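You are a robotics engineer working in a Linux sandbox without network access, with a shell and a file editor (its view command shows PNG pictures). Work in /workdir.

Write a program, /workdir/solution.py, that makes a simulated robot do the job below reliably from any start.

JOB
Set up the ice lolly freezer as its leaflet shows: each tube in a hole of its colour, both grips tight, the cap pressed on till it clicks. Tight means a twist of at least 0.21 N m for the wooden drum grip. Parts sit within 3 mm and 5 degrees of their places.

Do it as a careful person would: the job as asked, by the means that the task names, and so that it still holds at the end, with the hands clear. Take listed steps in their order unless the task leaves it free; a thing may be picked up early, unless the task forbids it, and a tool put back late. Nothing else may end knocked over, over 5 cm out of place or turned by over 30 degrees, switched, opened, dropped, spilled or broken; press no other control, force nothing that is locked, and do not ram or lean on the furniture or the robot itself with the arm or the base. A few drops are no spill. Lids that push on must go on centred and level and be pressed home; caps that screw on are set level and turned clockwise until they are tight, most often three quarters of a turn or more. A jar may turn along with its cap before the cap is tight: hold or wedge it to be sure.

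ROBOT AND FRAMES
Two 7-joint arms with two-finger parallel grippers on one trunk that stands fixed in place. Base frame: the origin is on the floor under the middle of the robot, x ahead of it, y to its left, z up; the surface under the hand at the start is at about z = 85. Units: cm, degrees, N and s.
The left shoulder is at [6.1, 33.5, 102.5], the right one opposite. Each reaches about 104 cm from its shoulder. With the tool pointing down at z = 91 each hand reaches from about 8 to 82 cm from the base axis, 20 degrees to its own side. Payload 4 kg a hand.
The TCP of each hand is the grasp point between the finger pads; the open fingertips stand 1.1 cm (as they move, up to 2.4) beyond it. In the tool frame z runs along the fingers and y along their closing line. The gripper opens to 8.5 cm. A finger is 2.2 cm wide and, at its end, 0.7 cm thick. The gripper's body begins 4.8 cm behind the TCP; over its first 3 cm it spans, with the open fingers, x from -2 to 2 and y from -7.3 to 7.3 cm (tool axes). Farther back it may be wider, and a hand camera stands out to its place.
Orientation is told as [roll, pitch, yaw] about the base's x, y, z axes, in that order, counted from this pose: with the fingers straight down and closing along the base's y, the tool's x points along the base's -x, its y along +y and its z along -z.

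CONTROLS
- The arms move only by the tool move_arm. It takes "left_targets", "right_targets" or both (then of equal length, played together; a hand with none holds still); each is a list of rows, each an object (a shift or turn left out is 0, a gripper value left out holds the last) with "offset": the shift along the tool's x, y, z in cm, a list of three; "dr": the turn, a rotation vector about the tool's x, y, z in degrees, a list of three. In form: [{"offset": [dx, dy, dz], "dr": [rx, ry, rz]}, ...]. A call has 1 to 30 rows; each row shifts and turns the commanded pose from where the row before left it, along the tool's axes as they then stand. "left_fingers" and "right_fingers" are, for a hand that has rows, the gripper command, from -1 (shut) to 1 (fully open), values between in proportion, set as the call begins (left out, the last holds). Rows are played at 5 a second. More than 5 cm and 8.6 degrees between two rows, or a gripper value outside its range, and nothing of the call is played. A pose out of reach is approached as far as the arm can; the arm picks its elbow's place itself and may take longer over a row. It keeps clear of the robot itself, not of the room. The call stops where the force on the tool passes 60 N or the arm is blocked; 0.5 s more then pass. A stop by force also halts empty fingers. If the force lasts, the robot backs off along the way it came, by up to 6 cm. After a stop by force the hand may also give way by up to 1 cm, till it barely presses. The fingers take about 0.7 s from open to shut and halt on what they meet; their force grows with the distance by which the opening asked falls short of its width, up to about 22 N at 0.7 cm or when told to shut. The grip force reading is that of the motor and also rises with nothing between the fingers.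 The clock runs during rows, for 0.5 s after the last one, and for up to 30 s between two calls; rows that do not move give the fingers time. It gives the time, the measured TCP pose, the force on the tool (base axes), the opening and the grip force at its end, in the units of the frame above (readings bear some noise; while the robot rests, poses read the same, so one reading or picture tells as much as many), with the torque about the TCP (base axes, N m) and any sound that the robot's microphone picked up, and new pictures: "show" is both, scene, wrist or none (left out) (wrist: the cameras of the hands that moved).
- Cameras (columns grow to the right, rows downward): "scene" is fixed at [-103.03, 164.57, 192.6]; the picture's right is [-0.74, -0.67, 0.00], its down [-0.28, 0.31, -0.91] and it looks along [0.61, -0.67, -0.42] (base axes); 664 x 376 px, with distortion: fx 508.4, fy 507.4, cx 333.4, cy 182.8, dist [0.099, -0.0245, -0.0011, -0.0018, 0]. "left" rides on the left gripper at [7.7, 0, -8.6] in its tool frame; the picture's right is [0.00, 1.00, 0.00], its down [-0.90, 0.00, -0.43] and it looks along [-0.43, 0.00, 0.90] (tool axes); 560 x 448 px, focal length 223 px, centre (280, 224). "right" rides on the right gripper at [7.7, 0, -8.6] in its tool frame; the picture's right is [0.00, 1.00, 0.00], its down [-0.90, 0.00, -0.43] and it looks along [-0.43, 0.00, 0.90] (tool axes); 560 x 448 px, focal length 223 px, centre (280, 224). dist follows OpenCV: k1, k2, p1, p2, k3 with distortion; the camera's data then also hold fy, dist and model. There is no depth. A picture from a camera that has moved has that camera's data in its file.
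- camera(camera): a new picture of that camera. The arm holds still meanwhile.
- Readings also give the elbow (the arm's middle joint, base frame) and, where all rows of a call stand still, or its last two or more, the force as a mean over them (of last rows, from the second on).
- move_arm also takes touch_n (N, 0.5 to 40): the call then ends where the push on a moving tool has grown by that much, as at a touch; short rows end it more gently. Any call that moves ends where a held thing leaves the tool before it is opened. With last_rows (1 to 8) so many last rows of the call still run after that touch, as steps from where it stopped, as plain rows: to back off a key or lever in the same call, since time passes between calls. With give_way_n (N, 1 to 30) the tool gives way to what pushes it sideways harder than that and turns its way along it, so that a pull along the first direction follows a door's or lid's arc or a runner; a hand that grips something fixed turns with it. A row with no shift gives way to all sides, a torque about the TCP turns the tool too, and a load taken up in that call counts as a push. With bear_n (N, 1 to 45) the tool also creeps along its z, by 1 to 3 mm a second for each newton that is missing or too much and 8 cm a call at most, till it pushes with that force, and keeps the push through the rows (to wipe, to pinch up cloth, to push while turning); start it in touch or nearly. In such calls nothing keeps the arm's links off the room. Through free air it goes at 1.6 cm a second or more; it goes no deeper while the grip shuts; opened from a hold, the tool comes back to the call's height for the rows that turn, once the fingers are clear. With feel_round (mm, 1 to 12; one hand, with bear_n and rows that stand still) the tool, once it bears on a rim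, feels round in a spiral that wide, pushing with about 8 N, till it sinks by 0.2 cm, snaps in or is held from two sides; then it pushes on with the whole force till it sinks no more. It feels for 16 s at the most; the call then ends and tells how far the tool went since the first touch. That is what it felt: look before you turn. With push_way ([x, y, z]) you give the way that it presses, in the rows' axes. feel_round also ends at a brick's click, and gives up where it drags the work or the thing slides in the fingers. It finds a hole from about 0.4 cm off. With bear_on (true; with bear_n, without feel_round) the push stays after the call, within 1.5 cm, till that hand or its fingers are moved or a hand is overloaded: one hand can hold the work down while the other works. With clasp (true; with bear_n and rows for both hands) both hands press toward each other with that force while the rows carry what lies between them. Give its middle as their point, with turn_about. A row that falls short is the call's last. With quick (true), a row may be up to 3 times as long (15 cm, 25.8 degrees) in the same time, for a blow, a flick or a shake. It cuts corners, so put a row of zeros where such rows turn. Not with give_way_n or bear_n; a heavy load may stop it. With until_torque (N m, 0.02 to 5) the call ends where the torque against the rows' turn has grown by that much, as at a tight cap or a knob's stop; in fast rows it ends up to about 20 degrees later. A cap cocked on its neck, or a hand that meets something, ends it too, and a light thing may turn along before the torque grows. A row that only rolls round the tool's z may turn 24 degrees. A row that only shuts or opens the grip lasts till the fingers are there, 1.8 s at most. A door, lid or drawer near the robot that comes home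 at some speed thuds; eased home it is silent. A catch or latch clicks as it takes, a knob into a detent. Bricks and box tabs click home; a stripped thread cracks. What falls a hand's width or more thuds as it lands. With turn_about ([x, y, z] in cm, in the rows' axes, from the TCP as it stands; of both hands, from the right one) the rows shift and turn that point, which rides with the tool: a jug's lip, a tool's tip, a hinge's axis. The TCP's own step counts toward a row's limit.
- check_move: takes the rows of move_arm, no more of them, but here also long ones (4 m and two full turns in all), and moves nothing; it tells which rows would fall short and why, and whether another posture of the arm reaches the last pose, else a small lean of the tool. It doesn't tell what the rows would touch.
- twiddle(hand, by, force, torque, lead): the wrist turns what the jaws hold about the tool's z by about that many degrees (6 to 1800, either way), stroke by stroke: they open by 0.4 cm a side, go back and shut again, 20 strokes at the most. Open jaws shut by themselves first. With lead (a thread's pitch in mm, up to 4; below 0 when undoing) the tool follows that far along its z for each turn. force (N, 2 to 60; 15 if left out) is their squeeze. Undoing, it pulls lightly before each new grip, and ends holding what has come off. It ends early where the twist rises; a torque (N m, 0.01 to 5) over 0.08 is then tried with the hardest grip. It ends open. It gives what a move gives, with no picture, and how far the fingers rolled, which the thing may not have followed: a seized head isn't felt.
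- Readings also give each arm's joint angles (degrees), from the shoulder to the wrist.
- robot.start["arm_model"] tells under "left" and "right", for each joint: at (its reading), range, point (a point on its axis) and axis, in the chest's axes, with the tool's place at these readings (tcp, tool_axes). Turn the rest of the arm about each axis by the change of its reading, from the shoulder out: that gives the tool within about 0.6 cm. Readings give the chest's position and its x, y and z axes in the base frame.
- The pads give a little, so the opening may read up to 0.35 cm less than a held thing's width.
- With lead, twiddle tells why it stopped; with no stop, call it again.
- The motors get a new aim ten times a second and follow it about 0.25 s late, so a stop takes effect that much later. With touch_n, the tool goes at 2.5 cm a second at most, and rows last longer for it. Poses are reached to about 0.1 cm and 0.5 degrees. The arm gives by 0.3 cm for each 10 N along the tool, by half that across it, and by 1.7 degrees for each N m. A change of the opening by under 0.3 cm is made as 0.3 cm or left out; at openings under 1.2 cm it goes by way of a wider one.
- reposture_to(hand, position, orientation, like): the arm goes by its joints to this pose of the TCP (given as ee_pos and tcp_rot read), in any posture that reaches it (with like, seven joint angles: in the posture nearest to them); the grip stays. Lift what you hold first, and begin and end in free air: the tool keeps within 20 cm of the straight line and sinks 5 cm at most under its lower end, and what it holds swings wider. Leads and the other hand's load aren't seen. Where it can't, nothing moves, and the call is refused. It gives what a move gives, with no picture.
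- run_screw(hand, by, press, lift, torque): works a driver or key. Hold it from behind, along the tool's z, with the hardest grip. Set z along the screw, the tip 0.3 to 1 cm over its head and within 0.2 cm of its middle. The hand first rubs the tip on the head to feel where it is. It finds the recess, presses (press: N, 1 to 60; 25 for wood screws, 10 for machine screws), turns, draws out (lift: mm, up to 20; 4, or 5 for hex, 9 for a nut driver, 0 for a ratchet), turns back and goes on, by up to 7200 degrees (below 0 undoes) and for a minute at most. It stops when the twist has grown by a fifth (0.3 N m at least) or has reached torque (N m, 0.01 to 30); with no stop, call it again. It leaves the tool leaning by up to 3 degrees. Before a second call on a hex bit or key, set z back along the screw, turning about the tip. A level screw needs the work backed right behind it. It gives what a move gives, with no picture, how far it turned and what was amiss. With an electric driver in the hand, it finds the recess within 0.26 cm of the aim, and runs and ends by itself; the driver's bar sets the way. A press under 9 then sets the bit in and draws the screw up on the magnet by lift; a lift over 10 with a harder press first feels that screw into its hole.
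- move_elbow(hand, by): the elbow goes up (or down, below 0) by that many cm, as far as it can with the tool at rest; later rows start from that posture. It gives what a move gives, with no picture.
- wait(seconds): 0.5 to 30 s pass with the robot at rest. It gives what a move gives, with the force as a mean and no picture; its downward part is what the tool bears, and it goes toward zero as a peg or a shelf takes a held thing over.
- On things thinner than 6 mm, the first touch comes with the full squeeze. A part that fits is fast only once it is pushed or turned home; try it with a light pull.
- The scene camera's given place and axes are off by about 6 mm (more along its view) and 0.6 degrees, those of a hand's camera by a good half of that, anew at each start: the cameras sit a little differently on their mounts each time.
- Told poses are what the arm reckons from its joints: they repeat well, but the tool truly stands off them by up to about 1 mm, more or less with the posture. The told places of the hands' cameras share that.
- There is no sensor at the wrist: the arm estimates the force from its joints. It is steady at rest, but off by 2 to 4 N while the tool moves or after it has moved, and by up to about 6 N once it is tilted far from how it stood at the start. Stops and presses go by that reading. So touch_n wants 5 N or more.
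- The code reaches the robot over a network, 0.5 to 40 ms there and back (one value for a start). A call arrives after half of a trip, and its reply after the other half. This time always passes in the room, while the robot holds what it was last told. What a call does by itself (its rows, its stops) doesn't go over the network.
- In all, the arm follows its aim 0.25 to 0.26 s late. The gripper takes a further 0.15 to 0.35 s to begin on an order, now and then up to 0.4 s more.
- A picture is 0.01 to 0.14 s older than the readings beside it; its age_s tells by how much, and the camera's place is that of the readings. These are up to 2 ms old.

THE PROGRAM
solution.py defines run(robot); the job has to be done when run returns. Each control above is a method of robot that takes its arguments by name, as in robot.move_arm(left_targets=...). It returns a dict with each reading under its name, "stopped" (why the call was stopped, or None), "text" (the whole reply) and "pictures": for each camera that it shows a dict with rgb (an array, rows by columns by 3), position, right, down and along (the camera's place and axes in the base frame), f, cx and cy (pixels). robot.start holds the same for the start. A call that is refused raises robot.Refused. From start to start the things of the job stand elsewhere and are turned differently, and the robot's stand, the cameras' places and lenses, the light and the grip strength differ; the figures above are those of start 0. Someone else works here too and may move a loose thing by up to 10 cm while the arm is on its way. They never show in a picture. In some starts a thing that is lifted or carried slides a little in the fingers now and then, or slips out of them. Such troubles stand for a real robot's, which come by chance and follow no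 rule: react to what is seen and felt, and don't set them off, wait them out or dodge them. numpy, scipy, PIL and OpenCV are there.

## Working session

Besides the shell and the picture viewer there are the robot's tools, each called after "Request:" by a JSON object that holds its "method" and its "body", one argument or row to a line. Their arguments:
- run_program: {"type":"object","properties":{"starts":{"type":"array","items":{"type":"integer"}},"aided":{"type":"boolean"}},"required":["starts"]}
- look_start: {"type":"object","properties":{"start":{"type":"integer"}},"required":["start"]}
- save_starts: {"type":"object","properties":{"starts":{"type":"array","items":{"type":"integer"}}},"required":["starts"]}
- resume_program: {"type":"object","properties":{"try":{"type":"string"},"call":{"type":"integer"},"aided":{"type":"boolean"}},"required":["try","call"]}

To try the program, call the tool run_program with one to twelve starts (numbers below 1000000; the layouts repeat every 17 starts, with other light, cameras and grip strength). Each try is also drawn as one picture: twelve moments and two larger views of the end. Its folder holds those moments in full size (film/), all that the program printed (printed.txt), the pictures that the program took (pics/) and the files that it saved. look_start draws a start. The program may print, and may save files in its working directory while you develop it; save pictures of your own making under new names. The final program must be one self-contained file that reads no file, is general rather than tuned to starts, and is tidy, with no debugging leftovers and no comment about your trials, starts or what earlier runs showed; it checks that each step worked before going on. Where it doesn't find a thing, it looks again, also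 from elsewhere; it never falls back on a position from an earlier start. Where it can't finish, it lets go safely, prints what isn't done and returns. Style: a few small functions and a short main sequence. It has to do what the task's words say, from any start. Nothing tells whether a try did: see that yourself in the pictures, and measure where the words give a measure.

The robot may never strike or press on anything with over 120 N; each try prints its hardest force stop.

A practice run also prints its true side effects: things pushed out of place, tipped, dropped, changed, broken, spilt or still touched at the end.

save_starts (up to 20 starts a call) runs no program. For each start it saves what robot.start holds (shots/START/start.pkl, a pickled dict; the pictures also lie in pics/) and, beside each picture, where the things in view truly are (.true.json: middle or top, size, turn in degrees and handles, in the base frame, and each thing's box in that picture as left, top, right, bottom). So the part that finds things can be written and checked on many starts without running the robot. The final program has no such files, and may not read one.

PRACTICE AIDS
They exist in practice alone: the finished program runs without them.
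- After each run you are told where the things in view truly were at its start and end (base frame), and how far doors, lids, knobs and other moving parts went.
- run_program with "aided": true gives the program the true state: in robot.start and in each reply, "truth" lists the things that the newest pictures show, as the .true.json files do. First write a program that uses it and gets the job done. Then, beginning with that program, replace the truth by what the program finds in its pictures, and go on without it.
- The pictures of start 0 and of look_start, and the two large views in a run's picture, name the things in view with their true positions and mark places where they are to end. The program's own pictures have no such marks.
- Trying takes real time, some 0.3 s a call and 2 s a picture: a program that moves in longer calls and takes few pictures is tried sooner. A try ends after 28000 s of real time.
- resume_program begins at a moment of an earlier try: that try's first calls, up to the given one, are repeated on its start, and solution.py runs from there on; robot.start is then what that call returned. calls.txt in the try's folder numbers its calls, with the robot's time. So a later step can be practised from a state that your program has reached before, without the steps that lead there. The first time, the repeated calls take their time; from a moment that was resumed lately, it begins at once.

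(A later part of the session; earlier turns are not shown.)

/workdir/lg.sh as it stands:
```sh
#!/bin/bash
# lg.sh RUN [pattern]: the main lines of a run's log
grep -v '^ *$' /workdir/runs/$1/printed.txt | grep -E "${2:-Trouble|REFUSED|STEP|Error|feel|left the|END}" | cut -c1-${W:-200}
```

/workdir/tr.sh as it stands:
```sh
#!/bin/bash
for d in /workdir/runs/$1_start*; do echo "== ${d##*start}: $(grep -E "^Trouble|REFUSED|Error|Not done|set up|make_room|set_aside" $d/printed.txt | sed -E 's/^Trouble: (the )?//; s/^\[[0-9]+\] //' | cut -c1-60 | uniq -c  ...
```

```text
                                                                                                                                                                                                                                                                                                                                                                                                                                                                                                                                                                                                                                                                                                                                                                                                                                                                                                                                                                                                                                                                                                                                                                                                                                                                                                                                                                                                                                                                                                                                                                                                                                                                                                                                                                                                                                                                                              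                                                                                                                                                                                                                                                                                                                                                                                                                                                                                                                                                                                                                                                                                          
END 1331.6

start 61: the program ran to its end; ended at 1333 s after 722 calls; force stops 0; side effects: none; picture: runs/021_start61/film.png
truly, at the start (base frame, cm): ice lolly drum middle [34.9, 18.0, 92.9], turned -90.0 degrees; tube plate middle [40.5, 46.0, 86.9], turned -90.0 degrees; red lolly tube middle [23.4, -27.5, 86.3], turned -169.0 degrees; green lolly tube middle [28.0, -2.5, 91.3], turned -90.0 degrees; orange lolly tube middle [46.8, -12.5, 91.3], turned -88.0 degrees; orange lolly tube middle [49.6, -17.7, 91.3], turned -66.0 degrees; green lolly tube middle [28.0, -7.5, 91.3], turned -90.0 degrees; red lolly tube middle [36.8, -7.4, 91.3], turned 100.0 degrees; red lolly tube middle [23.0, -12.5, 91.3], turned -90.0 degrees; green lolly tube middle [28.0, -12.5, 91.3], turned -90.0 degrees; orange lolly tube middle [33.0, -12.5, 91.3], turned -90.0 degrees; orange lolly tube middle [33.0, -17.5, 91.3], turned -90.0 degrees; green lolly tube middle [37.5, -21.8, 91.3], turned -87.0 degrees; red lolly tube middle [23.0, -17.5, 91.3], turned -90.0 degrees; salt basket middle [25.8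, 53.7, 89.6], turned 19.0 degrees; yellow stick cup middle [41.0, -17.0, 91.3], turned -90.0 degrees
truly, at the end (base frame, cm): ice lolly drum middle [34.9, 18.0, 92.9], turned -90.0 degrees; tube plate middle [35.6, 18.0, 99.4], turned 90.0 degrees; red lolly tube middle [33.8, 11.0, 95.6], turned 60.0 degrees; green lolly tube middle [40.6, 12.8, 95.6], turned -173.0 degrees; orange lolly tube middle [28.5, 20.1, 95.6], turned 9.0 degrees; orange lolly tube middle [28.5, 16.3, 95.6], turned -105.0 degrees; green lolly tube middle [40.9, 23.2, 95.6], turned -32.0 degrees; red lolly tube middle [37.5, 11.1, 95.6], turned -43.0 degrees; red lolly tube middle [33.6, 25.1, 95.6], turned -86.0 degrees; green lolly tube middle [30.6, 23.2, 95.6], turned 101.0 degrees; orange lolly tube middle [42.5, 16.0, 95.6], turned -149.0 degrees; orange lolly tube middle [42.7, 20.0, 95.6], turned 178.0 degrees; green lolly tube middle [30.6, 12.9, 95.6], turned 155.0 degrees; red lolly tube middle [37.6, 25.0, 95.6], turned -98.0 degrees; salt basket middle [35.7, 17.9, 98.4], turned 119.0 degrees; yellow stick cup middle [26.7, 9.2, 95.7], turned 119.0 degrees
                                                                                                                                                                                                                                                                                                                                                                                                                                                                                                                                                                                                                                                                                                                                                                                                                                                                                                                                                                                                                                                                                                                                                                                                                                                                          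                                                                                                                                                                                                                                                                                                                                                                                                                                                                                                                                                                                                                                                                                                                                                                                                                                                                                                                                                                                                                                                                                                                                                                                                                                                                                                              
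END 1333.0

start 62: the program ran to its end; ended at 1319 s after 715 calls; force stops 0; side effects: none; picture: runs/021_start62/film.png
truly, at the start (base frame, cm): ice lolly drum middle [34.9, 23.0, 92.9], turned -90.0 degrees; tube plate middle [40.5, 51.0, 86.9], turned -90.0 degrees; red lolly tube middle [23.0, 2.5, 91.3], turned -90.0 degrees; green lolly tube middle [28.0, 2.5, 91.3], turned -90.0 degrees; orange lolly tube middle [33.0, 2.5, 91.3], turned -90.0 degrees; orange lolly tube middle [47.7, -7.1, 91.3], turned 49.0 degrees; green lolly tube middle [28.0, -2.5, 91.3], turned -90.0 degrees; red lolly tube middle [23.0, -2.5, 91.3], turned -90.0 degrees; red lolly tube middle [49.5, -13.2, 91.3], turned -28.0 degrees; green lolly tube middle [39.1, -22.2, 86.3], turned -154.0 degrees; orange lolly tube middle [33.0, -7.5, 91.3], turned -90.0 degrees; orange lolly tube middle [33.0, -12.5, 91.3], turned -90.0 degrees; green lolly tube middle [42.8, -18.3, 90.5], turned 166.0 degrees; red lolly tube middle [23.0, -12.5, 91.3], turned -90.0 degrees; salt basket middle [25.2, 59.2, 89.6], turned -156.0 degrees; yellow stick cup middle [38.7, -10.5, 91.3], turned 31.0 degrees
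truly, at the end (base frame, cm): ice lolly drum middle [34.9, 23.0, 92.9], turned -90.0 degrees; tube plate middle [35.5, 22.9, 99.4], turned 90.0 degrees; red lolly tube middle [33.7, 29.9, 95.6], turned 100.0 degrees; orange lolly tube middle [42.4, 21.0, 95.6], turned -89.0 degrees; orange lolly tube middle [28.4, 21.0, 95.6], turned -58.0 degrees; green lolly tube middle [40.5, 17.8, 95.6], turned -172.0 degrees; red lolly tube middle [37.3, 29.9, 95.6], turned -40.0 degrees; red lolly tube middle [33.6, 15.8, 95.6], turned 39.0 degrees; green lolly tube middle [30.4, 17.6, 95.6], turned 137.0 degrees; orange lolly tube middle [28.4, 24.8, 95.6], turned 121.0 degrees; green lolly tube middle [30.4, 28.1, 95.6], turned -120.0 degrees; red lolly tube middle [37.3, 15.9, 95.6], turned 171.0 degrees; salt basket middle [35.5, 22.8, 98.4], turned -53.0 degrees; yellow stick cup middle [26.7, 14.1, 95.7], turned -107.0 degrees; wooden drum grip middle [35.5, 10.0, 102.5], turned 168.0 degrees; wooden drum grip middle [35.5, 36.0, 102.5], turned -168.0 degrees
                                                                                                                                                                                                                                                                                                                                                                                                                                                                                                                                                                                                                                                                                                                                                                                                                                                                                                                                                                                                                                                                                                                                                                                                                                                                                                                                                                           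                                                                                                                                                                                                                                                                                                                                                                                                                                                                                                                                                                                                                                                                                                                                                                                                                                                                                                                                                                                                                                                                                                                                                                                                             
END 1319.4

start 63: the program ran to its end; ended at 1384 s after 738 calls; force stops 0; side effects: none; picture: runs/021_start63/film.png
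truly, at the start (base frame, cm): ice lolly drum middle [34.9, 23.0, 92.9], turned -90.0 degrees; tube plate middle [40.5, 51.0, 86.9], turned -90.0 degrees; red lolly tube middle [23.0, 2.5, 91.3], turned -90.0 degrees; green lolly tube middle [28.0, 2.5, 91.3], turned -90.0 degrees; orange lolly tube middle [33.0, 2.5, 91.3], turned -90.0 degrees; orange lolly tube middle [48.8, -7.8, 91.3], turned -15.0 degrees; green lolly tube middle [38.0, -23.6, 86.3], turned 180.0 degrees; red lolly tube middle [23.0, -2.5, 91.3], turned -90.0 degrees; red lolly tube middle [23.0, -7.5, 91.3], turned -90.0 degrees; green lolly tube middle [31.5, -22.5, 86.3], turned 3.0 degrees; orange lolly tube middle [50.4, -14.4, 91.3], turned -28.0 degrees; orange lolly tube middle [39.1, 2.6, 91.3], turned 101.0 degrees; green lolly tube middle [28.0, -12.5, 91.3], turned -90.0 degrees; red lolly tube middle [28.0, -7.5, 91.3], turned -17.0 degrees; salt basket middle [23.7, 55.0, 89.6], turned -90.0 degrees; yellow stick cup middle [40.6, -10.1, 91.3], turned 94.0 degrees
truly, at the end (base frame, cm): ice lolly drum middle [34.9, 23.0, 92.9], turned -90.0 degrees; tube plate middle [35.5, 23.0, 99.4], turned 90.0 degrees; green lolly tube middle [40.6, 17.7, 95.6], turned -89.0 degrees; orange lolly tube middle [42.4, 21.0, 95.6], turned -91.0 degrees; orange lolly tube middle [28.6, 24.9, 95.6], turned 70.0 degrees; green lolly tube middle [30.5, 28.2, 95.6], turned 135.0 degrees; red lolly tube middle [37.5, 16.1, 95.6], turned 92.0 degrees; red lolly tube middle [33.8, 30.1, 95.6], turned 95.0 degrees; green lolly tube middle [30.4, 17.9, 95.6], turned -17.0 degrees; orange lolly tube middle [28.6, 21.1, 95.6], turned -61.0 degrees; orange lolly tube middle [42.7, 24.7, 95.6],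 turned 117.0 degrees; green lolly tube middle [40.9, 28.2, 95.6], turned 60.0 degrees; red lolly tube middle [33.7, 16.0, 95.6], turned 51.0 degrees; salt basket middle [35.5, 23.0, 98.4], turned -165.0 degrees; yellow stick cup middle [26.6, 14.2, 95.7], turned -55.0 degrees; wooden drum grip middle [35.5, 36.0, 102.5], turned 157.0 degrees
                                                                                                                                                                                                                                                                                                                                                                                                                                                                                                                                                                                                                                                                                                                                                                                                                                                                                                                                                                                                                                                                                                                                                                                                                                                                                                                                                                                                                                                                                                                                                                                                                                                                                                                                                                                                                                                                                                                                                                                                                                                                                                                                       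                                                                                                                                                                                                                                                                                                                                                                                                                                                 
END 1383.8

start 64: the program ran to its end; ended at 2677 s after 1373 calls; force stops 0; side effects: none; picture: runs/021_start64/film.png
truly, at the start (base frame, cm): ice lolly drum middle [39.9, 13.0, 92.9], turned -90.0 degrees; tube plate middle [45.5, 41.0, 86.9], turned -90.0 degrees; red lolly tube middle [40.1, -32.4, 86.3], turned 17.0 degrees; green lolly tube middle [33.0, -7.5, 91.3], turned -90.0 degrees; orange lolly tube middle [38.0, -7.5, 91.3], turned -90.0 degrees; orange lolly tube middle [38.0, -12.5, 91.3], turned -90.0 degrees; green lolly tube middle [33.0, -12.5, 91.3], turned -90.0 degrees; red lolly tube middle [55.0, -21.0, 91.3], turned 46.0 degrees; red lolly tube middle [35.5, -32.5, 86.3], turned -161.0 degrees; green lolly tube middle [33.0, -17.5, 91.3], turned -90.0 degrees; orange lolly tube middle [38.0, -17.5, 91.3], turned -90.0 degrees; orange lolly tube middle [38.0, -22.5, 91.3], turned -90.0 degrees; green lolly tube middle [44.7, -28.2, 90.5], turned -84.0 degrees; red lolly tube middle [28.0, -22.5, 91.3], turned -90.0 degrees; salt basket middle [30.8, 50.4, 89.6], turned -16.0 degrees; yellow stick cup middle [47.8, -20.5, 91.3], turned 10.0 degrees
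truly, at the end (base frame, cm): ice lolly drum middle [40.0, 13.0, 92.9], turned -90.0 degrees; tube plate middle [40.6, 13.1, 99.4], turned 90.0 degrees; red lolly tube middle [33.5, 14.9, 95.6], turned 28.0 degrees; green lolly tube middle [45.8, 7.9, 95.6], turned 20.0 degrees; orange lolly tube middle [38.8, 6.1, 95.6], turned 107.0 degrees; orange lolly tube middle [42.4, 6.0, 95.6], turned -155.0 degrees; green lolly tube middle [45.8, 18.1, 95.6], turned -32.0 degrees; red lolly tube middle [33.7, 11.1, 95.6], turned 140.0 degrees; red lolly tube middle [47.5, 15.1, 95.6], turned -29.0 degrees; green lolly tube middle [35.5, 18.0, 95.6], turned -29.0 degrees; orange lolly tube middle [42.6, 20.1, 95.6], turned -50.0 degrees; orange lolly tube middle [38.8, 20.1, 95.6], turned -17.0 degrees; green lolly tube middle [35.4, 8.0, 95.6], turned -30.0 degrees; red lolly tube middle [47.6, 11.2, 95.6], turned 42.0 degrees; salt basket middle [40.8, 13.0, 98.4], turned 104.0 degrees; yellow stick cup middle [49.5, 4.3, 91.3], turned -6.0 degrees
                                                                                                                                                                                                                                                                                                                                                                                                                                                                                                                                                                                                                                                                                                                                                                                                                                                                                                                                                                                                                                                                                                                                                                                                                                                                                                                                                                                       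                                                                                                                                                                                                                                                                                                                                                                                                                                                                                                                                                                                                                                                                                                                                                                                                                                                                                                                                                                                                                                                                                                                                                                                                 
END 2676.8

start 65: the program ran to its end; ended at 1317 s after 700 calls; force stops 0; side effects: none; picture: runs/021_start65/film.png
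truly, at the start (base frame, cm): ice lolly drum middle [46.7, 14.8, 92.9], turned -178.0 degrees; tube plate middle [50.5, 46.0, 86.9], turned -90.0 degrees; red lolly tube middle [33.0, -2.5, 91.3], turned -90.0 degrees; green lolly tube middle [38.0, -2.5, 91.3], turned -90.0 degrees; orange lolly tube middle [43.0, -2.5, 91.3], turned -90.0 degrees; orange lolly tube middle [48.2, -11.6, 91.3], turned -123.0 degrees; green lolly tube middle [38.0, -7.5, 91.3], turned -90.0 degrees; red lolly tube middle [33.0, -7.5, 91.3], turned -90.0 degrees; red lolly tube middle [33.0, -12.5, 91.3], turned -90.0 degrees; green lolly tube middle [38.0, -12.5, 91.3], turned -90.0 degrees; orange lolly tube middle [56.9, -14.8, 91.3], turned -149.0 degrees; orange lolly tube middle [44.3, -27.5, 86.3], turned 177.0 degrees; green lolly tube middle [38.0, -17.5, 91.3], turned -90.0 degrees; red lolly tube middle [49.7, -23.2, 90.5], turned 13.0 degrees; salt basket middle [34.9, 52.7, 89.6], turned 39.0 degrees; yellow stick cup middle [51.0, -17.0, 91.3], turned -90.0 degrees
truly, at the end (base frame, cm): ice lolly drum middle [46.6, 14.8, 92.9], turned -178.0 degrees; tube plate middle [46.6, 14.2, 99.4], turned -178.0 degrees; red lolly tube middle [53.5, 16.2, 95.6], turned -119.0 degrees; green lolly tube middle [41.3, 19.1, 95.6], turned -29.0 degrees; orange lolly tube middle [48.4, 21.3, 95.6], turned 2.0 degrees; orange lolly tube middle [44.6, 21.3, 95.6], turned -56.0 degrees; green lolly tube middle [51.7, 19.4, 95.6], turned -83.0 degrees; red lolly tube middle [39.7, 15.9, 95.6], turned 58.0 degrees; red lolly tube middle [39.7, 12.0, 95.6], turned 27.0 degrees; green lolly tube middle [41.7, 8.9, 95.6], turned 91.0 degrees; orange lolly tube middle [44.9, 7.2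, 95.6], turned -172.0 degrees; orange lolly tube middle [48.8, 7.2, 95.6], turned 115.0 degrees; green lolly tube middle [52.0, 9.3, 95.6], turned 52.0 degrees; red lolly tube middle [53.7, 12.6, 95.6], turned 25.0 degrees; salt basket middle [46.5, 14.3, 98.4], turned -122.0 degrees; yellow stick cup middle [37.5, 22.8, 95.7], turned -89.0 degrees
                                                                                                                                                                                                                                                                                                                                                                                                                                                                                                                                                                                                                                                                                                                                                                                                                                                                                                                                                                                                                                                                                                                                                                                                                                                                                                                                                                                                                                                                                                                                                                                                                                                                                                                                                                                                                                                                                                                                                                                                                                                                                                                                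                                                                                                                                                                                                                                                                                                                                                                                                                                                        
END 1316.8

start 66: the program ran to its end; ended at 1289 s after 702 calls; force stops 0; side effects: none; picture: runs/021_start66/film.png
truly, at the start (base frame, cm): ice lolly drum middle [44.9, 23.0, 92.9], turned -90.0 degrees; tube plate middle [50.5, 51.0, 86.9], turned -90.0 degrees; red lolly tube middle [48.6, 4.0, 91.3], turned -80.0 degrees; green lolly tube middle [38.0, 2.5, 91.3], turned -90.0 degrees; orange lolly tube middle [43.0, 2.5, 91.3], turned -90.0 degrees; orange lolly tube middle [43.0, -2.5, 91.3], turned -90.0 degrees; green lolly tube middle [38.0, -2.5, 91.3], turned -90.0 degrees; red lolly tube middle [50.4, -7.9, 91.3], turned -52.0 degrees; red lolly tube middle [43.9, -18.2, 90.5], turned -37.0 degrees; green lolly tube middle [38.0, -7.5, 91.3], turned -90.0 degrees; orange lolly tube middle [57.0, -14.3, 91.3], turned 138.0 degrees; orange lolly tube middle [43.0, -12.5, 91.3], turned -90.0 degrees; green lolly tube middle [38.0, -12.5, 91.3], turned -90.0 degrees; red lolly tube middle [37.2, -18.3, 90.5], turned 90.0 degrees; salt basket middle [33.7, 55.0, 89.6], turned -90.0 degrees; yellow stick cup middle [49.3, -15.3, 91.3], turned 91.0 degrees
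truly, at the end (base frame, cm): ice lolly drum middle [44.9, 23.0, 92.9], turned -90.0 degrees; tube plate middle [45.4, 23.0, 99.4], turned -90.0 degrees; red lolly tube middle [47.3, 16.1, 95.6], turned 33.0 degrees; green lolly tube middle [40.4, 28.2, 95.6], turned 62.0 degrees; orange lolly tube middle [52.5, 21.2, 95.6], turned -135.0 degrees; orange lolly tube middle [52.5, 24.9, 95.6], turned 172.0 degrees; green lolly tube middle [40.4, 17.9, 95.6], turned 69.0 degrees; red lolly tube middle [43.6, 30.1, 95.6], turned 35.0 degrees; red lolly tube middle [43.5, 15.9, 95.6], turned 24.0 degrees; green lolly tube middle [50.5, 17.8, 95.6], turned -174.0 degrees; orange lolly tube middle [38.4, 21.1, 95.6], turned 100.0 degrees; orange lolly tube middle [38.4, 24.8, 95.6], turned 119.0 degrees; green lolly tube middle [50.7, 28.1, 95.6], turned 70.0 degrees; red lolly tube middle [47.3, 30.0, 95.6], turned 108.0 degrees; salt basket middle [45.5, 23.0, 98.4], turned 26.0 degrees; yellow stick cup middle [36.7, 14.2, 95.7], turned -29.0 degrees
                                                                                                                                                                                                                                                                                                                                                                                                                                                                                                                                                                                                                                                                                                                                                                                                                                                                                                                                                                                                                                                                                                                                                                                                                                                                                                                                                                                   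                                                                                                                                                                                                                                                                                                                                                                                                                                                                                                                                                                                                                                                                                                                                                                                                                                                                                                                                                                                                                                                                                                                                                                                                     
END 1289.0
```

```bash
cd /workdir; ./tr.sh 021 20; ./lg.sh 021_start57 "Trouble|STEP|plan|make_room|set_aside|lower|STOP|stopped|  grip |drum |  plate " | sed -n 4,60p | cut -c1-170
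```

```text
== 49: The freezer is set up.;
== 57: plate is not where it was;plate is not in its place;plate has left the fingers;plate is not in its place;3 there is no clear way for the hand;red tube is not in its place;set_aside red tube;The freezer is set up.;
== 59: The freezer is set up.;
== 61: The freezer is set up.;
== 62: The freezer is set up.;
== 63: The freezer is set up.;
== 64: grip is not in its place;red tube has left the fingers;red tube is not in its place;green tube has left the fingers;green tube is not in its place;green tube has left the fingers;green tube is not in its place;cup is not in its place;make_room ;next part is not in sight and in reach;cup is not in its place;make_room ;next part is not in sight and in reach;cup is not in its place;make_room ;next part is not in sight and in reach;cup is not in its place;make_room ;next part is not in sight and in reach;cup is not in its place;
== 65: The freezer is set up.;
== 66: The freezer is set up.;
[121]   fit#10 drum [40.51  8.06 98.11] ax[0. 0. 1.] s0.74 moved [-0.34 -0.16 -0.09] [0.  0.  0.3] pics [15, 16, 17, 18]
[121] plan -> left plate [45.52 36.05 87.12] ax[0. 0. 1.] s0.66 lean 0.0 foot [-0.   0.   2.5] spin 0 (0.0s)
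Trouble: the plate is not where it was
Trouble: the plate is not in its place
        grip [50.16 32.75 89.71] ax[0. 0. 1.] s0.43
        grip [50.02 36.18 88.62] ax[0. 0. 1.] s0.42
        drum [40.59  8.05 98.27] ax[0. 0. 1.] s0.70
        plate [42.71 34.76 87.15] ax[0. 0. 1.] s0.76 (24.0s)
        grip [50.16 32.75 89.71] ax[0. 0. 1.] s0.43
        grip [50.02 36.18 88.62] ax[0. 0. 1.] s0.42
        drum [40.59  8.05 98.27] ax[0. 0. 1.] s0.70
        plate [42.71 34.76 87.15] ax[0. 0. 1.] s0.76
        grip [ 48.3  -16.93  87.24] ax[-0.95 -0.3  -0.01] s0.65
        grip [56.74 -8.77 87.16] ax[ 0.86  0.51 -0.03] s0.57
[287]   fit#14 drum [40.54  8.05 98.12] ax[0. 0. 1.] s0.76 moved [-0.05 -0.   -0.08] [ 0.  0. -0.] pics [36, 37, 38, 39]
[287] plan -> left plate [42.71 34.76 87.15] ax[0. 0. 1.] s0.76 lean 0.0 foot [-0.   0.   2.5] spin 180 (0.2s)
[304]     l move_a 8  [ 43.75  19.92 105.71] F [1.1 0.2 0. ] w 0.0 q [ 18  13  -1  90   0  77 -20] stopped in row 5 (left hand): the held thing left the tool; the command
Trouble: the plate has left the fingers
Trouble: the plate is not in its place
        grip [ 48.3  -16.93  87.24] ax[-0.95 -0.3  -0.01] s0.65
        grip [56.74 -8.77 87.16] ax[ 0.86  0.51 -0.03] s0.57
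        drum [39.21  6.4  98.13] ax[0. 0. 1.] s0.38
        plate [49.89 24.42 87.09] ax[0. 0. 1.] s0.81 (35.2s)
        drum [39.21  6.4  98.13] ax[0. 0. 1.] s0.38
        plate [49.89 24.42 87.09] ax[0. 0. 1.] s0.81
        grip [ 48.22 -17.2   87.25] ax[-0.95 -0.3  -0.01] s0.66
        grip [56.7  -9.18 87.16] ax[ 0.86  0.52 -0.03] s0.60
[455]   fit#18 drum [39.24  6.44 98.1 ] ax[0. 0. 1.] s0.79 moved [ 0.03  0.05 -0.1 ] [ 0.   0.  -0.1] pics [57, 58, 59, 60]
[455] plan -> left plate [49.89 24.42 87.09] ax[0. 0. 1.] s0.81 lean 0.0 foot [-0.   0.   2.5] spin 180 (0.2s)
[488]     l move_a 8 {'touch_n': 6} [ 39.33   6.34 101.13] F [-0.5 -1.3 -0.4] w 4.99 q [ 24  20 -21  91   7  71  37] stopped in row 8 (left hand): the force on the tool c
[488] lower -> short 0.20 aside [ 0.04 -0.03] (0.0s)
[493] STEP 1 set_plate True in 394
        grip [ 47.76 -17.39  87.23] ax[-0.95 -0.3  -0.01] s0.63
        grip [56.23 -9.35 87.15] ax[ 0.86  0.51 -0.03] s0.62
        grip [ 47.76 -17.39  87.23] ax[-0.95 -0.3  -0.01] s0.63
        grip [56.23 -9.35 87.15] ax[ 0.86  0.51 -0.03] s0.62
[618] STEP 2 second_look True in 125
[641] plan -> right grip [ 47.76 -17.39  87.23] ax[-0.95 -0.3  -0.01] s0.63 lean -90.0 foot [2.6 0.  1.3] spin 0 (1.3s)
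[666] plan -> left grip [ 37.98  -0.08 118.06] ax[0.01 0.69 0.72] s0.00 lean 0.0 foot [-0.   0.   7.2] spin 90 (0.3s)
[695]     l move_a 6 {'touch_n': 6} [ 37.5   19.46 107.28] F [-0.5 -1.4  1.2] w 2.77 q [-28  11 -61  95  10  80  48] stopped in row 6 (left hand): the force on the tool c
[695] lower -> short 0.94 aside [-0.04  0.08] (0.0s)
[699]     l move_a 2 {'bear_n': 7, 'feel_round': 4} [ 37.44  19.3  106.38] F [-0.3 -1.2  0.7] w 2.77 q [-27  12 -61  97  10  78  47] the left tool went since the first to
[700] lower -> short 0.04 aside [-0.1  -0.08] (0.0s)
[705] STEP 3 set_grip True in 87
[842]     l twiddl 0  [ 37.41  19.31 106.04] F [ 0.3 -0.7  1.4] w 4.1 q [ 13   5 -11  99   0  75   5] fingers rolled: 553.0 strokes: 6 stopped: the twist at the wrist ros
[844] STEP 4 tighten True in 138
[846] plan -> right grip [56.23 -9.35 87.15] ax[ 0.86  0.51 -0.03] s0.62 lean 90.0 foot [-2.6  0.   1.3] spin 180 (0.9s)
[872] plan -> left grip [ 37.98  -0.23 118.09] ax[-0.01  0.69  0.72] s0.00 lean 0.0 foot [-0.   0.   7.2] spin -90 (0.3s)
[900]     l move_a 8 {'touch_n': 6} [ 41.    -6.36 106.29] F [ 1.2 -1.8  0.7] w 2.69 q [  47   31   -3   62    2   87 -132] stopped in row 8 (left hand): the force on the
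[900] lower -> short -0.01 aside [-0.03  0.02] (0.0s)
[905] STEP 5 set_grip True in 61
[1041]     l twiddl 0  [ 40.99  -6.51 106.01] F [-0.6 -1.6  1. ] w 4.21 q [ 41  32 -16  62   9  88  17] fingers rolled: 553.0 strokes: 6 stopped: the twist at the wrist r
[1042] STEP 6 tighten True in 138
[1042] plan -> left basket [28.58 39.59 89.65] ax[0. 0. 1.] s0.62 lean 0.0 foot [-0.    0.    8.85] spin -45 (0.2s)
[1077] lower -> short -0.05 aside [-0.04 -0.02] (0.0s)
[1082] STEP 7 set_basket True in 39
[1084] plan -> left cap [28.61 29.63 86.64] ax[0. 0. 1.] s0.84 lean 0.0 foot [-0.    0.    2.64] spin 45 (0.3s)
```

```bash
cd /workdir && ./lg.sh 021_start64 "Trouble|STEP 2[12]|sight|plan|make_room|set_aside|lower|seated|  cup " | sed -n '/STEP 21/,$p' | head -30 | cut -c1-170; grep -h "calibrate ->" runs/021_*/printed.txt | cut -c1-130
```

```text
[1921] STEP 21 set_tube True in 34
[1926] sight -> 0.03 [ 8.84 -8.84 -6.2 ] (0.1s)
[1932] sight -> 0.06 [-8.84  8.84 -6.2 ] (0.1s)
[1932] plan -> right cup [ 47.91 -20.21  89.05] ax[0. 0. 1.] s0.46 lean 0.0 foot [-0.   0.   7.4] spin -45 (0.3s)
[1964] lower -> short -0.17 aside [0.05 0.03] (0.0s)
[1969] seated -> False (0.0s)
[1988] seated -> False (0.0s)
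Trouble: the cup is not in its place
        cup [49.65  4.52 89.05] ax[0. 0. 1.] s0.50
[2096] sight -> 0.03 [ 8.84 -8.84 -6.2 ] (0.2s)
[2103] sight -> 0.10 [-8.84  8.84 -6.2 ] (0.1s)
[2103] plan -> None (0.5s)
[2103] make_room 
Trouble: the next part is not in sight and in reach
[2114] seated -> False (0.0s)
Trouble: the cup is not in its place
        cup [49.63  4.5  89.05] ax[0. 0. 1.] s0.54
[2239] sight -> 0.04 [ 8.84 -8.84 -6.2 ] (0.2s)
[2245] sight -> 0.11 [-8.84  8.84 -6.2 ] (0.1s)
[2245] plan -> None (0.5s)
[2245] make_room 
Trouble: the next part is not in sight and in reach
[2254] seated -> False (0.0s)
Trouble: the cup is not in its place
        cup [49.65  4.49 89.05] ax[0. 0. 1.] s0.41
[2375] sight -> 0.04 [ 8.84 -8.84 -6.2 ] (0.2s)
[2382] sight -> 0.09 [-8.84  8.84 -6.2 ] (0.1s)
[2382] plan -> None (0.5s)
[2382] make_room 
Trouble: the next part is not in sight and in reach
[91] calibrate -> [-0.22  0.48 -0.64] [ 0.    0.13 -0.16] plate [50.57 50.87 87.13] ax[0. 0. 1.] s0.83 (1.4s)
[192] calibrate -> [ 0.22  0.45 -0.44] [ 0.08 -0.16 -0.22] plate [45.62 22.9  99.68] ax[-0.    0.01  1.  ] s0.75 (1.6s)
[99] calibrate -> [ 0.18  0.54 -0.65] [-0.57  0.08 -0.54] plate [45.52 36.05 87.12] ax[0. 0. 1.] s0.80 (1.5s)
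[533] calibrate -> [0.06 0.18 0.29] [-0.28  0.15  0.01] plate [39.47  6.34 99.65] ax[-0. -0.  1.] s0.83 (1.7s)
[94] calibrate -> [0.33 0.16 0.34] [-0.08  0.1   0.31] plate [45.47 36.01 87.12] ax[0. 0. 1.] s0.79 (1.5s)
[198] calibrate -> [-0.04  0.01 -0.05] [-0.23 -0.04 -0.24] plate [40.48  7.94 99.62] ax[-0. -0.  1.] s0.76 (1.6s)
[87] calibrate -> [0.05 0.24 0.03] [-0.2   0.34  0.1 ] plate [40.59 46.   87.08] ax[0. 0. 1.] s0.83 (1.6s)
[184] calibrate -> [0.26 0.12 0.27] [ 0.24 -0.12 -0.  ] plate [35.57 17.96 99.62] ax[-0. -0.  1.] s0.78 (1.5s)
[91] calibrate -> [-0.08  0.38  0.59] [0.21 0.08 0.06] plate [40.47 50.95 87.14] ax[0. 0. 1.] s0.79 (1.4s)
[190] calibrate -> [-0.1   0.03 -0.24] [-0.22 -0.19 -0.08] plate [35.44 22.74 99.68] ax[0. 0. 1.] s0.64 (1.5s)
[90] calibrate -> [ 0.37  0.15 -0.53] [-0.38  0.04  0.16] plate [40.53 51.01 87.12] ax[0. 0. 1.] s0.81 (1.4s)
[190] calibrate -> [ 0.01  0.29 -0.24] [ 0.03 -0.11 -0.2 ] plate [35.54 23.12 99.61] ax[-0. -0.  1.] s0.72 (1.5s)
[93] calibrate -> [ 0.4   0.05 -0.28] [-0.23  0.12 -0.04] plate [45.5  41.12 87.11] ax[0. 0. 1.] s0.78 (1.6s)
[193] calibrate -> [0.12 0.04 0.59] [-0.47  0.06  0.05] plate [40.63 13.28 99.63] ax[-0. -0.  1.] s0.63 (1.4s)
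[90] calibrate -> [-0.24 -0.17 -0.37] [-0.6   0.04  0.16] plate [50.5  46.16 87.03] ax[0. 0. 1.] s0.85 (1.4s)
[190] calibrate -> [-0.08  0.04  0.36] [0.43 0.03 0.11] plate [46.57 14.21 99.62] ax[ 0. -0.  1.] s0.81 (1.5s)
[92] calibrate -> [0.56 0.12 0.88] [ 0.09 -0.3  -0.07] plate [50.54 51.02 87.1 ] ax[0. 0. 1.] s0.81 (1.4s)
[185] calibrate -> [-0.1   0.18 -0.69] [ 0.21 -0.17 -0.02] plate [45.53 22.98 99.6 ] ax[-0.  0.  1.] s0.72 (1.5s)
```

```bash
cd /workdir && ./lg.sh 021_start64 "Trouble|STEP|sight|plan|install ->|lower|seated|fit#[0-9]+ (plate|grip)|twiddl" | sed -n '/STEP 0/,/STEP 10/p' | grep -v "fit#[0-9]* plate .*pics \[.*,.*,.*,.*,.*\]" | head -70 | sed -E 's/ +/ /g' | cut -c1-150
```

```text
[93] STEP 0 first_look True in 93
[115] plan -> left plate [45.5 41.12 87.11] ax[0. 0. 1.] s0.76 lean 0.0 foot [-0. 0. 2.5] spin 0 (0.0s)
[124] fit#11 plate [45.48 41.12 87.11] ax[0. 0. 1.] s0.67 moved [-0.02 0. 0. ] [ 0. 0. -0.] pics [19]
[126] fit#12 plate [45.5 41.11 87.12] ax[0. 0. 1.] s0.70 moved [ 0.02 -0.02 0. ] [ 0. 0. -0.1] pics [19, 20]
[147] lower -> short 0.14 aside [ 0.01 -0.01] (0.0s)
[151] fit#14 plate [40.6 13.11 99.65] ax[-0. -0. 1.] s0.70 moved [ 0.05 -0.01 0.13] [ 0.1 -0.1 -0.2] pics [22, 23]
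[151] seated -> True (0.0s)
[151] install -> plate [40.6 13.11 99.65] ax[-0. -0. 1.] s0.70 (0.7s)
[151] STEP 1 set_plate True in 59
[164] fit#15 plate [40.77 13.66 99.95] ax[-0. -0. 1.] s0.51 moved [0.17 0.55 0.3 ] [-0. -0. -0.] pics [24]
[167] fit#16 plate [40.69 13.3 99.94] ax[-0. -0. 1.] s0.61 moved [-0.08 -0.36 -0.01] [-0. -0. 0.] pics [24, 25]
[170] fit#17 plate [40.65 13.26 99.66] ax[-0. -0. 1.] s0.63 moved [-0.05 -0.04 -0.28] [-0. 0. -0.] pics [24, 25, 26]
[174] fit#18 plate [40.65 13.26 99.66] ax[-0. -0. 1.] s0.65 moved [ 0. -0. 0.] [ 0. 0. -0.] pics [24, 25, 26, 27]
[271] STEP 2 second_look True in 119
[296] fit#25 plate [40.59 13.14 99.65] ax[-0. 0. 1.] s0.56 moved [-0.04 -0.04 0. ] [-0. 0. -0.1] pics [45]
[296] sight -> 0.02 [13. 0. 1.4] (0.2s)
[296] plan -> right grip [ 54.51 -12.42 87.37] ax[-0.99 -0.13 -0.05] s0.48 lean -90.0 foot [2.6 0. 1.3] spin 0 (1.8s)
[311] fit#27 grip [ 54.52 -12.51 87.28] ax[-0.99 -0.15 -0.05] s0.31 moved [ 0.01 -0.09 -0.09] [ 0. -0.2 1.2] pics [46]
[314] fit#28 grip [ 54.51 -12.55 87.31] ax[-0.99 -0.15 -0.05] s0.36 moved [-0.01 -0.03 0.04] [-0. 0.1 0. ] pics [46, 47]
[323] plan -> left grip [ 38. -0.03 118.1 ] ax[0.01 0.69 0.72] s0.00 lean 0.0 foot [-0. 0. 7.2] spin 90 (0.4s)
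[330] fit#30 grip [ 38.03 0.12 117.91] ax[-0. 0.67 0.74] s0.41 moved [ 0.03 0.14 -0.19] [ 1.2 -0.5 0.5] pics [49]
[332] fit#31 grip [ 38.03 0.13 117.99] ax[-0. 0.67 0.74] s0.36 moved [-0. 0.02 0.08] [ 0.3 -0. -0.1] pics [49, 50]
[345] fit#33 plate [40.66 13.15 99.64] ax[-0. 0. 1.] s0.42 moved [ 0.03 -0.03 -0. ] [-0. 0. -0.1] pics [51]
[350] lower -> short -0.09 aside [ 0.01 -0.06] (0.0s)
[355] fit#34 grip [ 27.51 13.17 103.17] ax[-0. 0. 1.] s0.05 moved [-0.14 -0.01 0.05] [ 0. -0. 0.] pics [52, 53]
[355] seated -> False (0.0s)
[366] fit#35 grip [ 27.92 13.05 103.36] ax[-0. 0. 1.] s0.08 moved [ 0.29 -0.15 0.24] [ 0. -0. 0.] pics [54, 55, 56]
[366] seated -> False (0.0s)
Trouble: the grip is not in its place
[472] fit#36 plate [40.6 13.19 99.63] ax[-0. 0. 1.] s0.70 moved [-0.03 0. -0.02] [ 0. 0. -0.] pics [69]
[472] sight -> 0.43 [-12.95 -0.06 1.4 ] (0.2s)
[472] plan -> right grip [54.78 3.86 87.2 ] ax[ 0.57 0.82 -0.01] s0.57 lean 105.0 foot [-2.51 0. 0.88] spin 180 (1.9s)
[488] fit#38 grip [54.76 3.8 87.04] ax[ 0.58 0.82 -0.01] s0.62 moved [-0.01 -0.06 -0.16] [-0.1 0.1 -0.4] pics [70]
[490] fit#39 grip [54.78 3.76 87.03] ax[ 0.58 0.81 -0.01] s0.56 moved [ 0.02 -0.05 -0.02] [-0.1 0. -0.2] pics [70, 71]
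[499] plan -> left grip [ 38.01 -0.15 118.09] ax[-0.01 0.79 0.62] s0.00 lean 0.0 foot [-0. 0. 7.2] spin -90 (0.2s)
[505] fit#41 grip [ 37.99 -0.2 118.18] ax[-0.01 0.78 0.62] s0.47 moved [-0.02 -0.05 0.09] [ 0.1 -0. 0.1] pics [73]
[507] fit#42 grip [ 37.97 -0.26 118.16] ax[-0.01 0.78 0.62] s0.43 moved [-0.02 -0.05 -0.03] [ 0.2 0. -0. ] pics [73, 74]
[522] fit#44 plate [40.62 13.17 99.63] ax[-0. 0. 1.] s0.55 moved [-0.01 -0.02 -0.01] [ 0. 0. -0.] pics [75]
[526] lower -> short 0.97 aside [0.02 0.02] (0.0s)
[531] lower -> short 0.07 aside [-0.09 -0.21] (0.0s)
[536] fit#45 grip [ 40.5 26.07 103.05] ax[-0. 0. 1.] s0.47 moved [-0.09 -0.04 -0.06] [ 0. 0. -0.2] pics [76, 77]
[536] seated -> True (0.0s)
[536] install -> grip [ 40.59 26.11 103.11] ax[-0. 0. 1.] s0.47 (3.4s)
[536] STEP 3 set_grip True in 266
[607] l twiddl 0 [ 40.54 26.05 106.05] F [-2. 0.4 -0.6] w 4.12 q [-13 8 -27 97 4 76 160] fingers rolled: 880.0 strokes: 6
[672] l twiddl 0 [ 40.48 26.04 105.89] F [-1.1 -0.4 -1.2] w 4.09 q [ 6 6 -6 98 1 75 -39] fingers rolled: 568.0 strokes: 6 stopped: the twist at the wr
[673] STEP 4 tighten True in 137
[678] fit#46 plate [40.62 13.14 99.65] ax[-0. 0. 1.] s0.77 moved [-0.01 -0.05 0. ] [ 0. 0. -0.1] pics [78]
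[678] sight -> 0.47 [13.05 -0.02 1.4 ] (0.1s)
[678] plan -> right grip [27.79 19.28 87.22] ax[ 0.05 1. -0.01] s0.43 lean 90.0 foot [-5.2 0. 1.9] spin 180 (3.4s)
[696] fit#48 grip [27.8 19.23 87.13] ax[ 0.06 1. -0. ] s0.42 moved [ 0.01 -0.05 -0.09] [ 0.2 -0. -0.7] pics [79]
[698] fit#49 grip [27.82 19.2 87.1 ] ax[ 0.06 1. -0. ] s0.38 moved [ 0.02 -0.03 -0.03] [-0.1 0. 0.2] pics [79, 80]
[710] plan -> left grip [ 37.9 -0.12 118.03] ax[0.01 0.7 0.72] s0.00 lean 30.0 foot [-3.24 0. 7.51] spin -105 (0.5s)
[715] fit#51 grip [ 38.03 -0.21 118.03] ax[-0.04 0.71 0.7 ] s0.41 moved [ 0.13 -0.09 0. ] [-1.2 -2. 2. ] pics [82]
[718] fit#52 grip [ 38.04 -0.28 118.01] ax[-0.06 0.72 0.7 ] s0.46 moved [ 0.02 -0.06 -0.02] [-0.5 -0.8 0.7] pics [82, 83]
[734] fit#54 plate [40.65 13.18 99.65] ax[-0. 0. 1.] s0.61 moved [ 0.02 -0. 0. ] [ 0. 0. -0.] pics [84]
[740] lower -> short 0.85 aside [-0.08 -0. ] (0.0s)
[749] lower -> short -0.14 aside [ 0.16 -0.06] (0.0s)
[754] fit#55 grip [ 40.64 0.02 102.79] ax[-0. 0. 1.] s0.69 moved [ 0.05 -0.11 -0.33] [-0. -0. 0.1] pics [85, 86]
[754] seated -> True (0.0s)
[754] install -> grip [ 40.6 0.13 103.12] ax[-0. 0. 1.] s0.69 (5.5s)
[754] STEP 5 set_grip True in 80
[825] l twiddl 0 [ 40.68 0.04 105.98] F [-2.5 0.1 -1.4] w 4.09 q [ 10 34 -61 74 30 87 158] fingers rolled: 900.0 strokes: 6
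[879] l twiddl 0 [ 40.58 0.04 105.79] F [-2.1 1.1 0.4] w 4.09 q [ 17 29 -44 74 19 84 106] fingers rolled: 521.0 strokes: 5 stopped: the twist at the w
[880] STEP 6 tighten True in 126
[880] plan -> left basket [30.8 50.52 89.65] ax[0. 0. 1.] s0.60 lean 0.0 foot [-0. 0. 8.85] spin -30 (0.2s)
[913] fit#59 plate [40.67 13.12 99.64] ax[-0. 0. 1.] s0.58 moved [ 0.04 -0.07 -0. ] [-0. -0. 0.3] pics [89]
[922] lower -> short -0.04 aside [0.09 0.05] (0.0s)
[927] seated -> True (0.0s)
[927] install -> basket [40.67 13.12 98.39] ax[-0. 0. 1.] s0.52 (1.4s)
```

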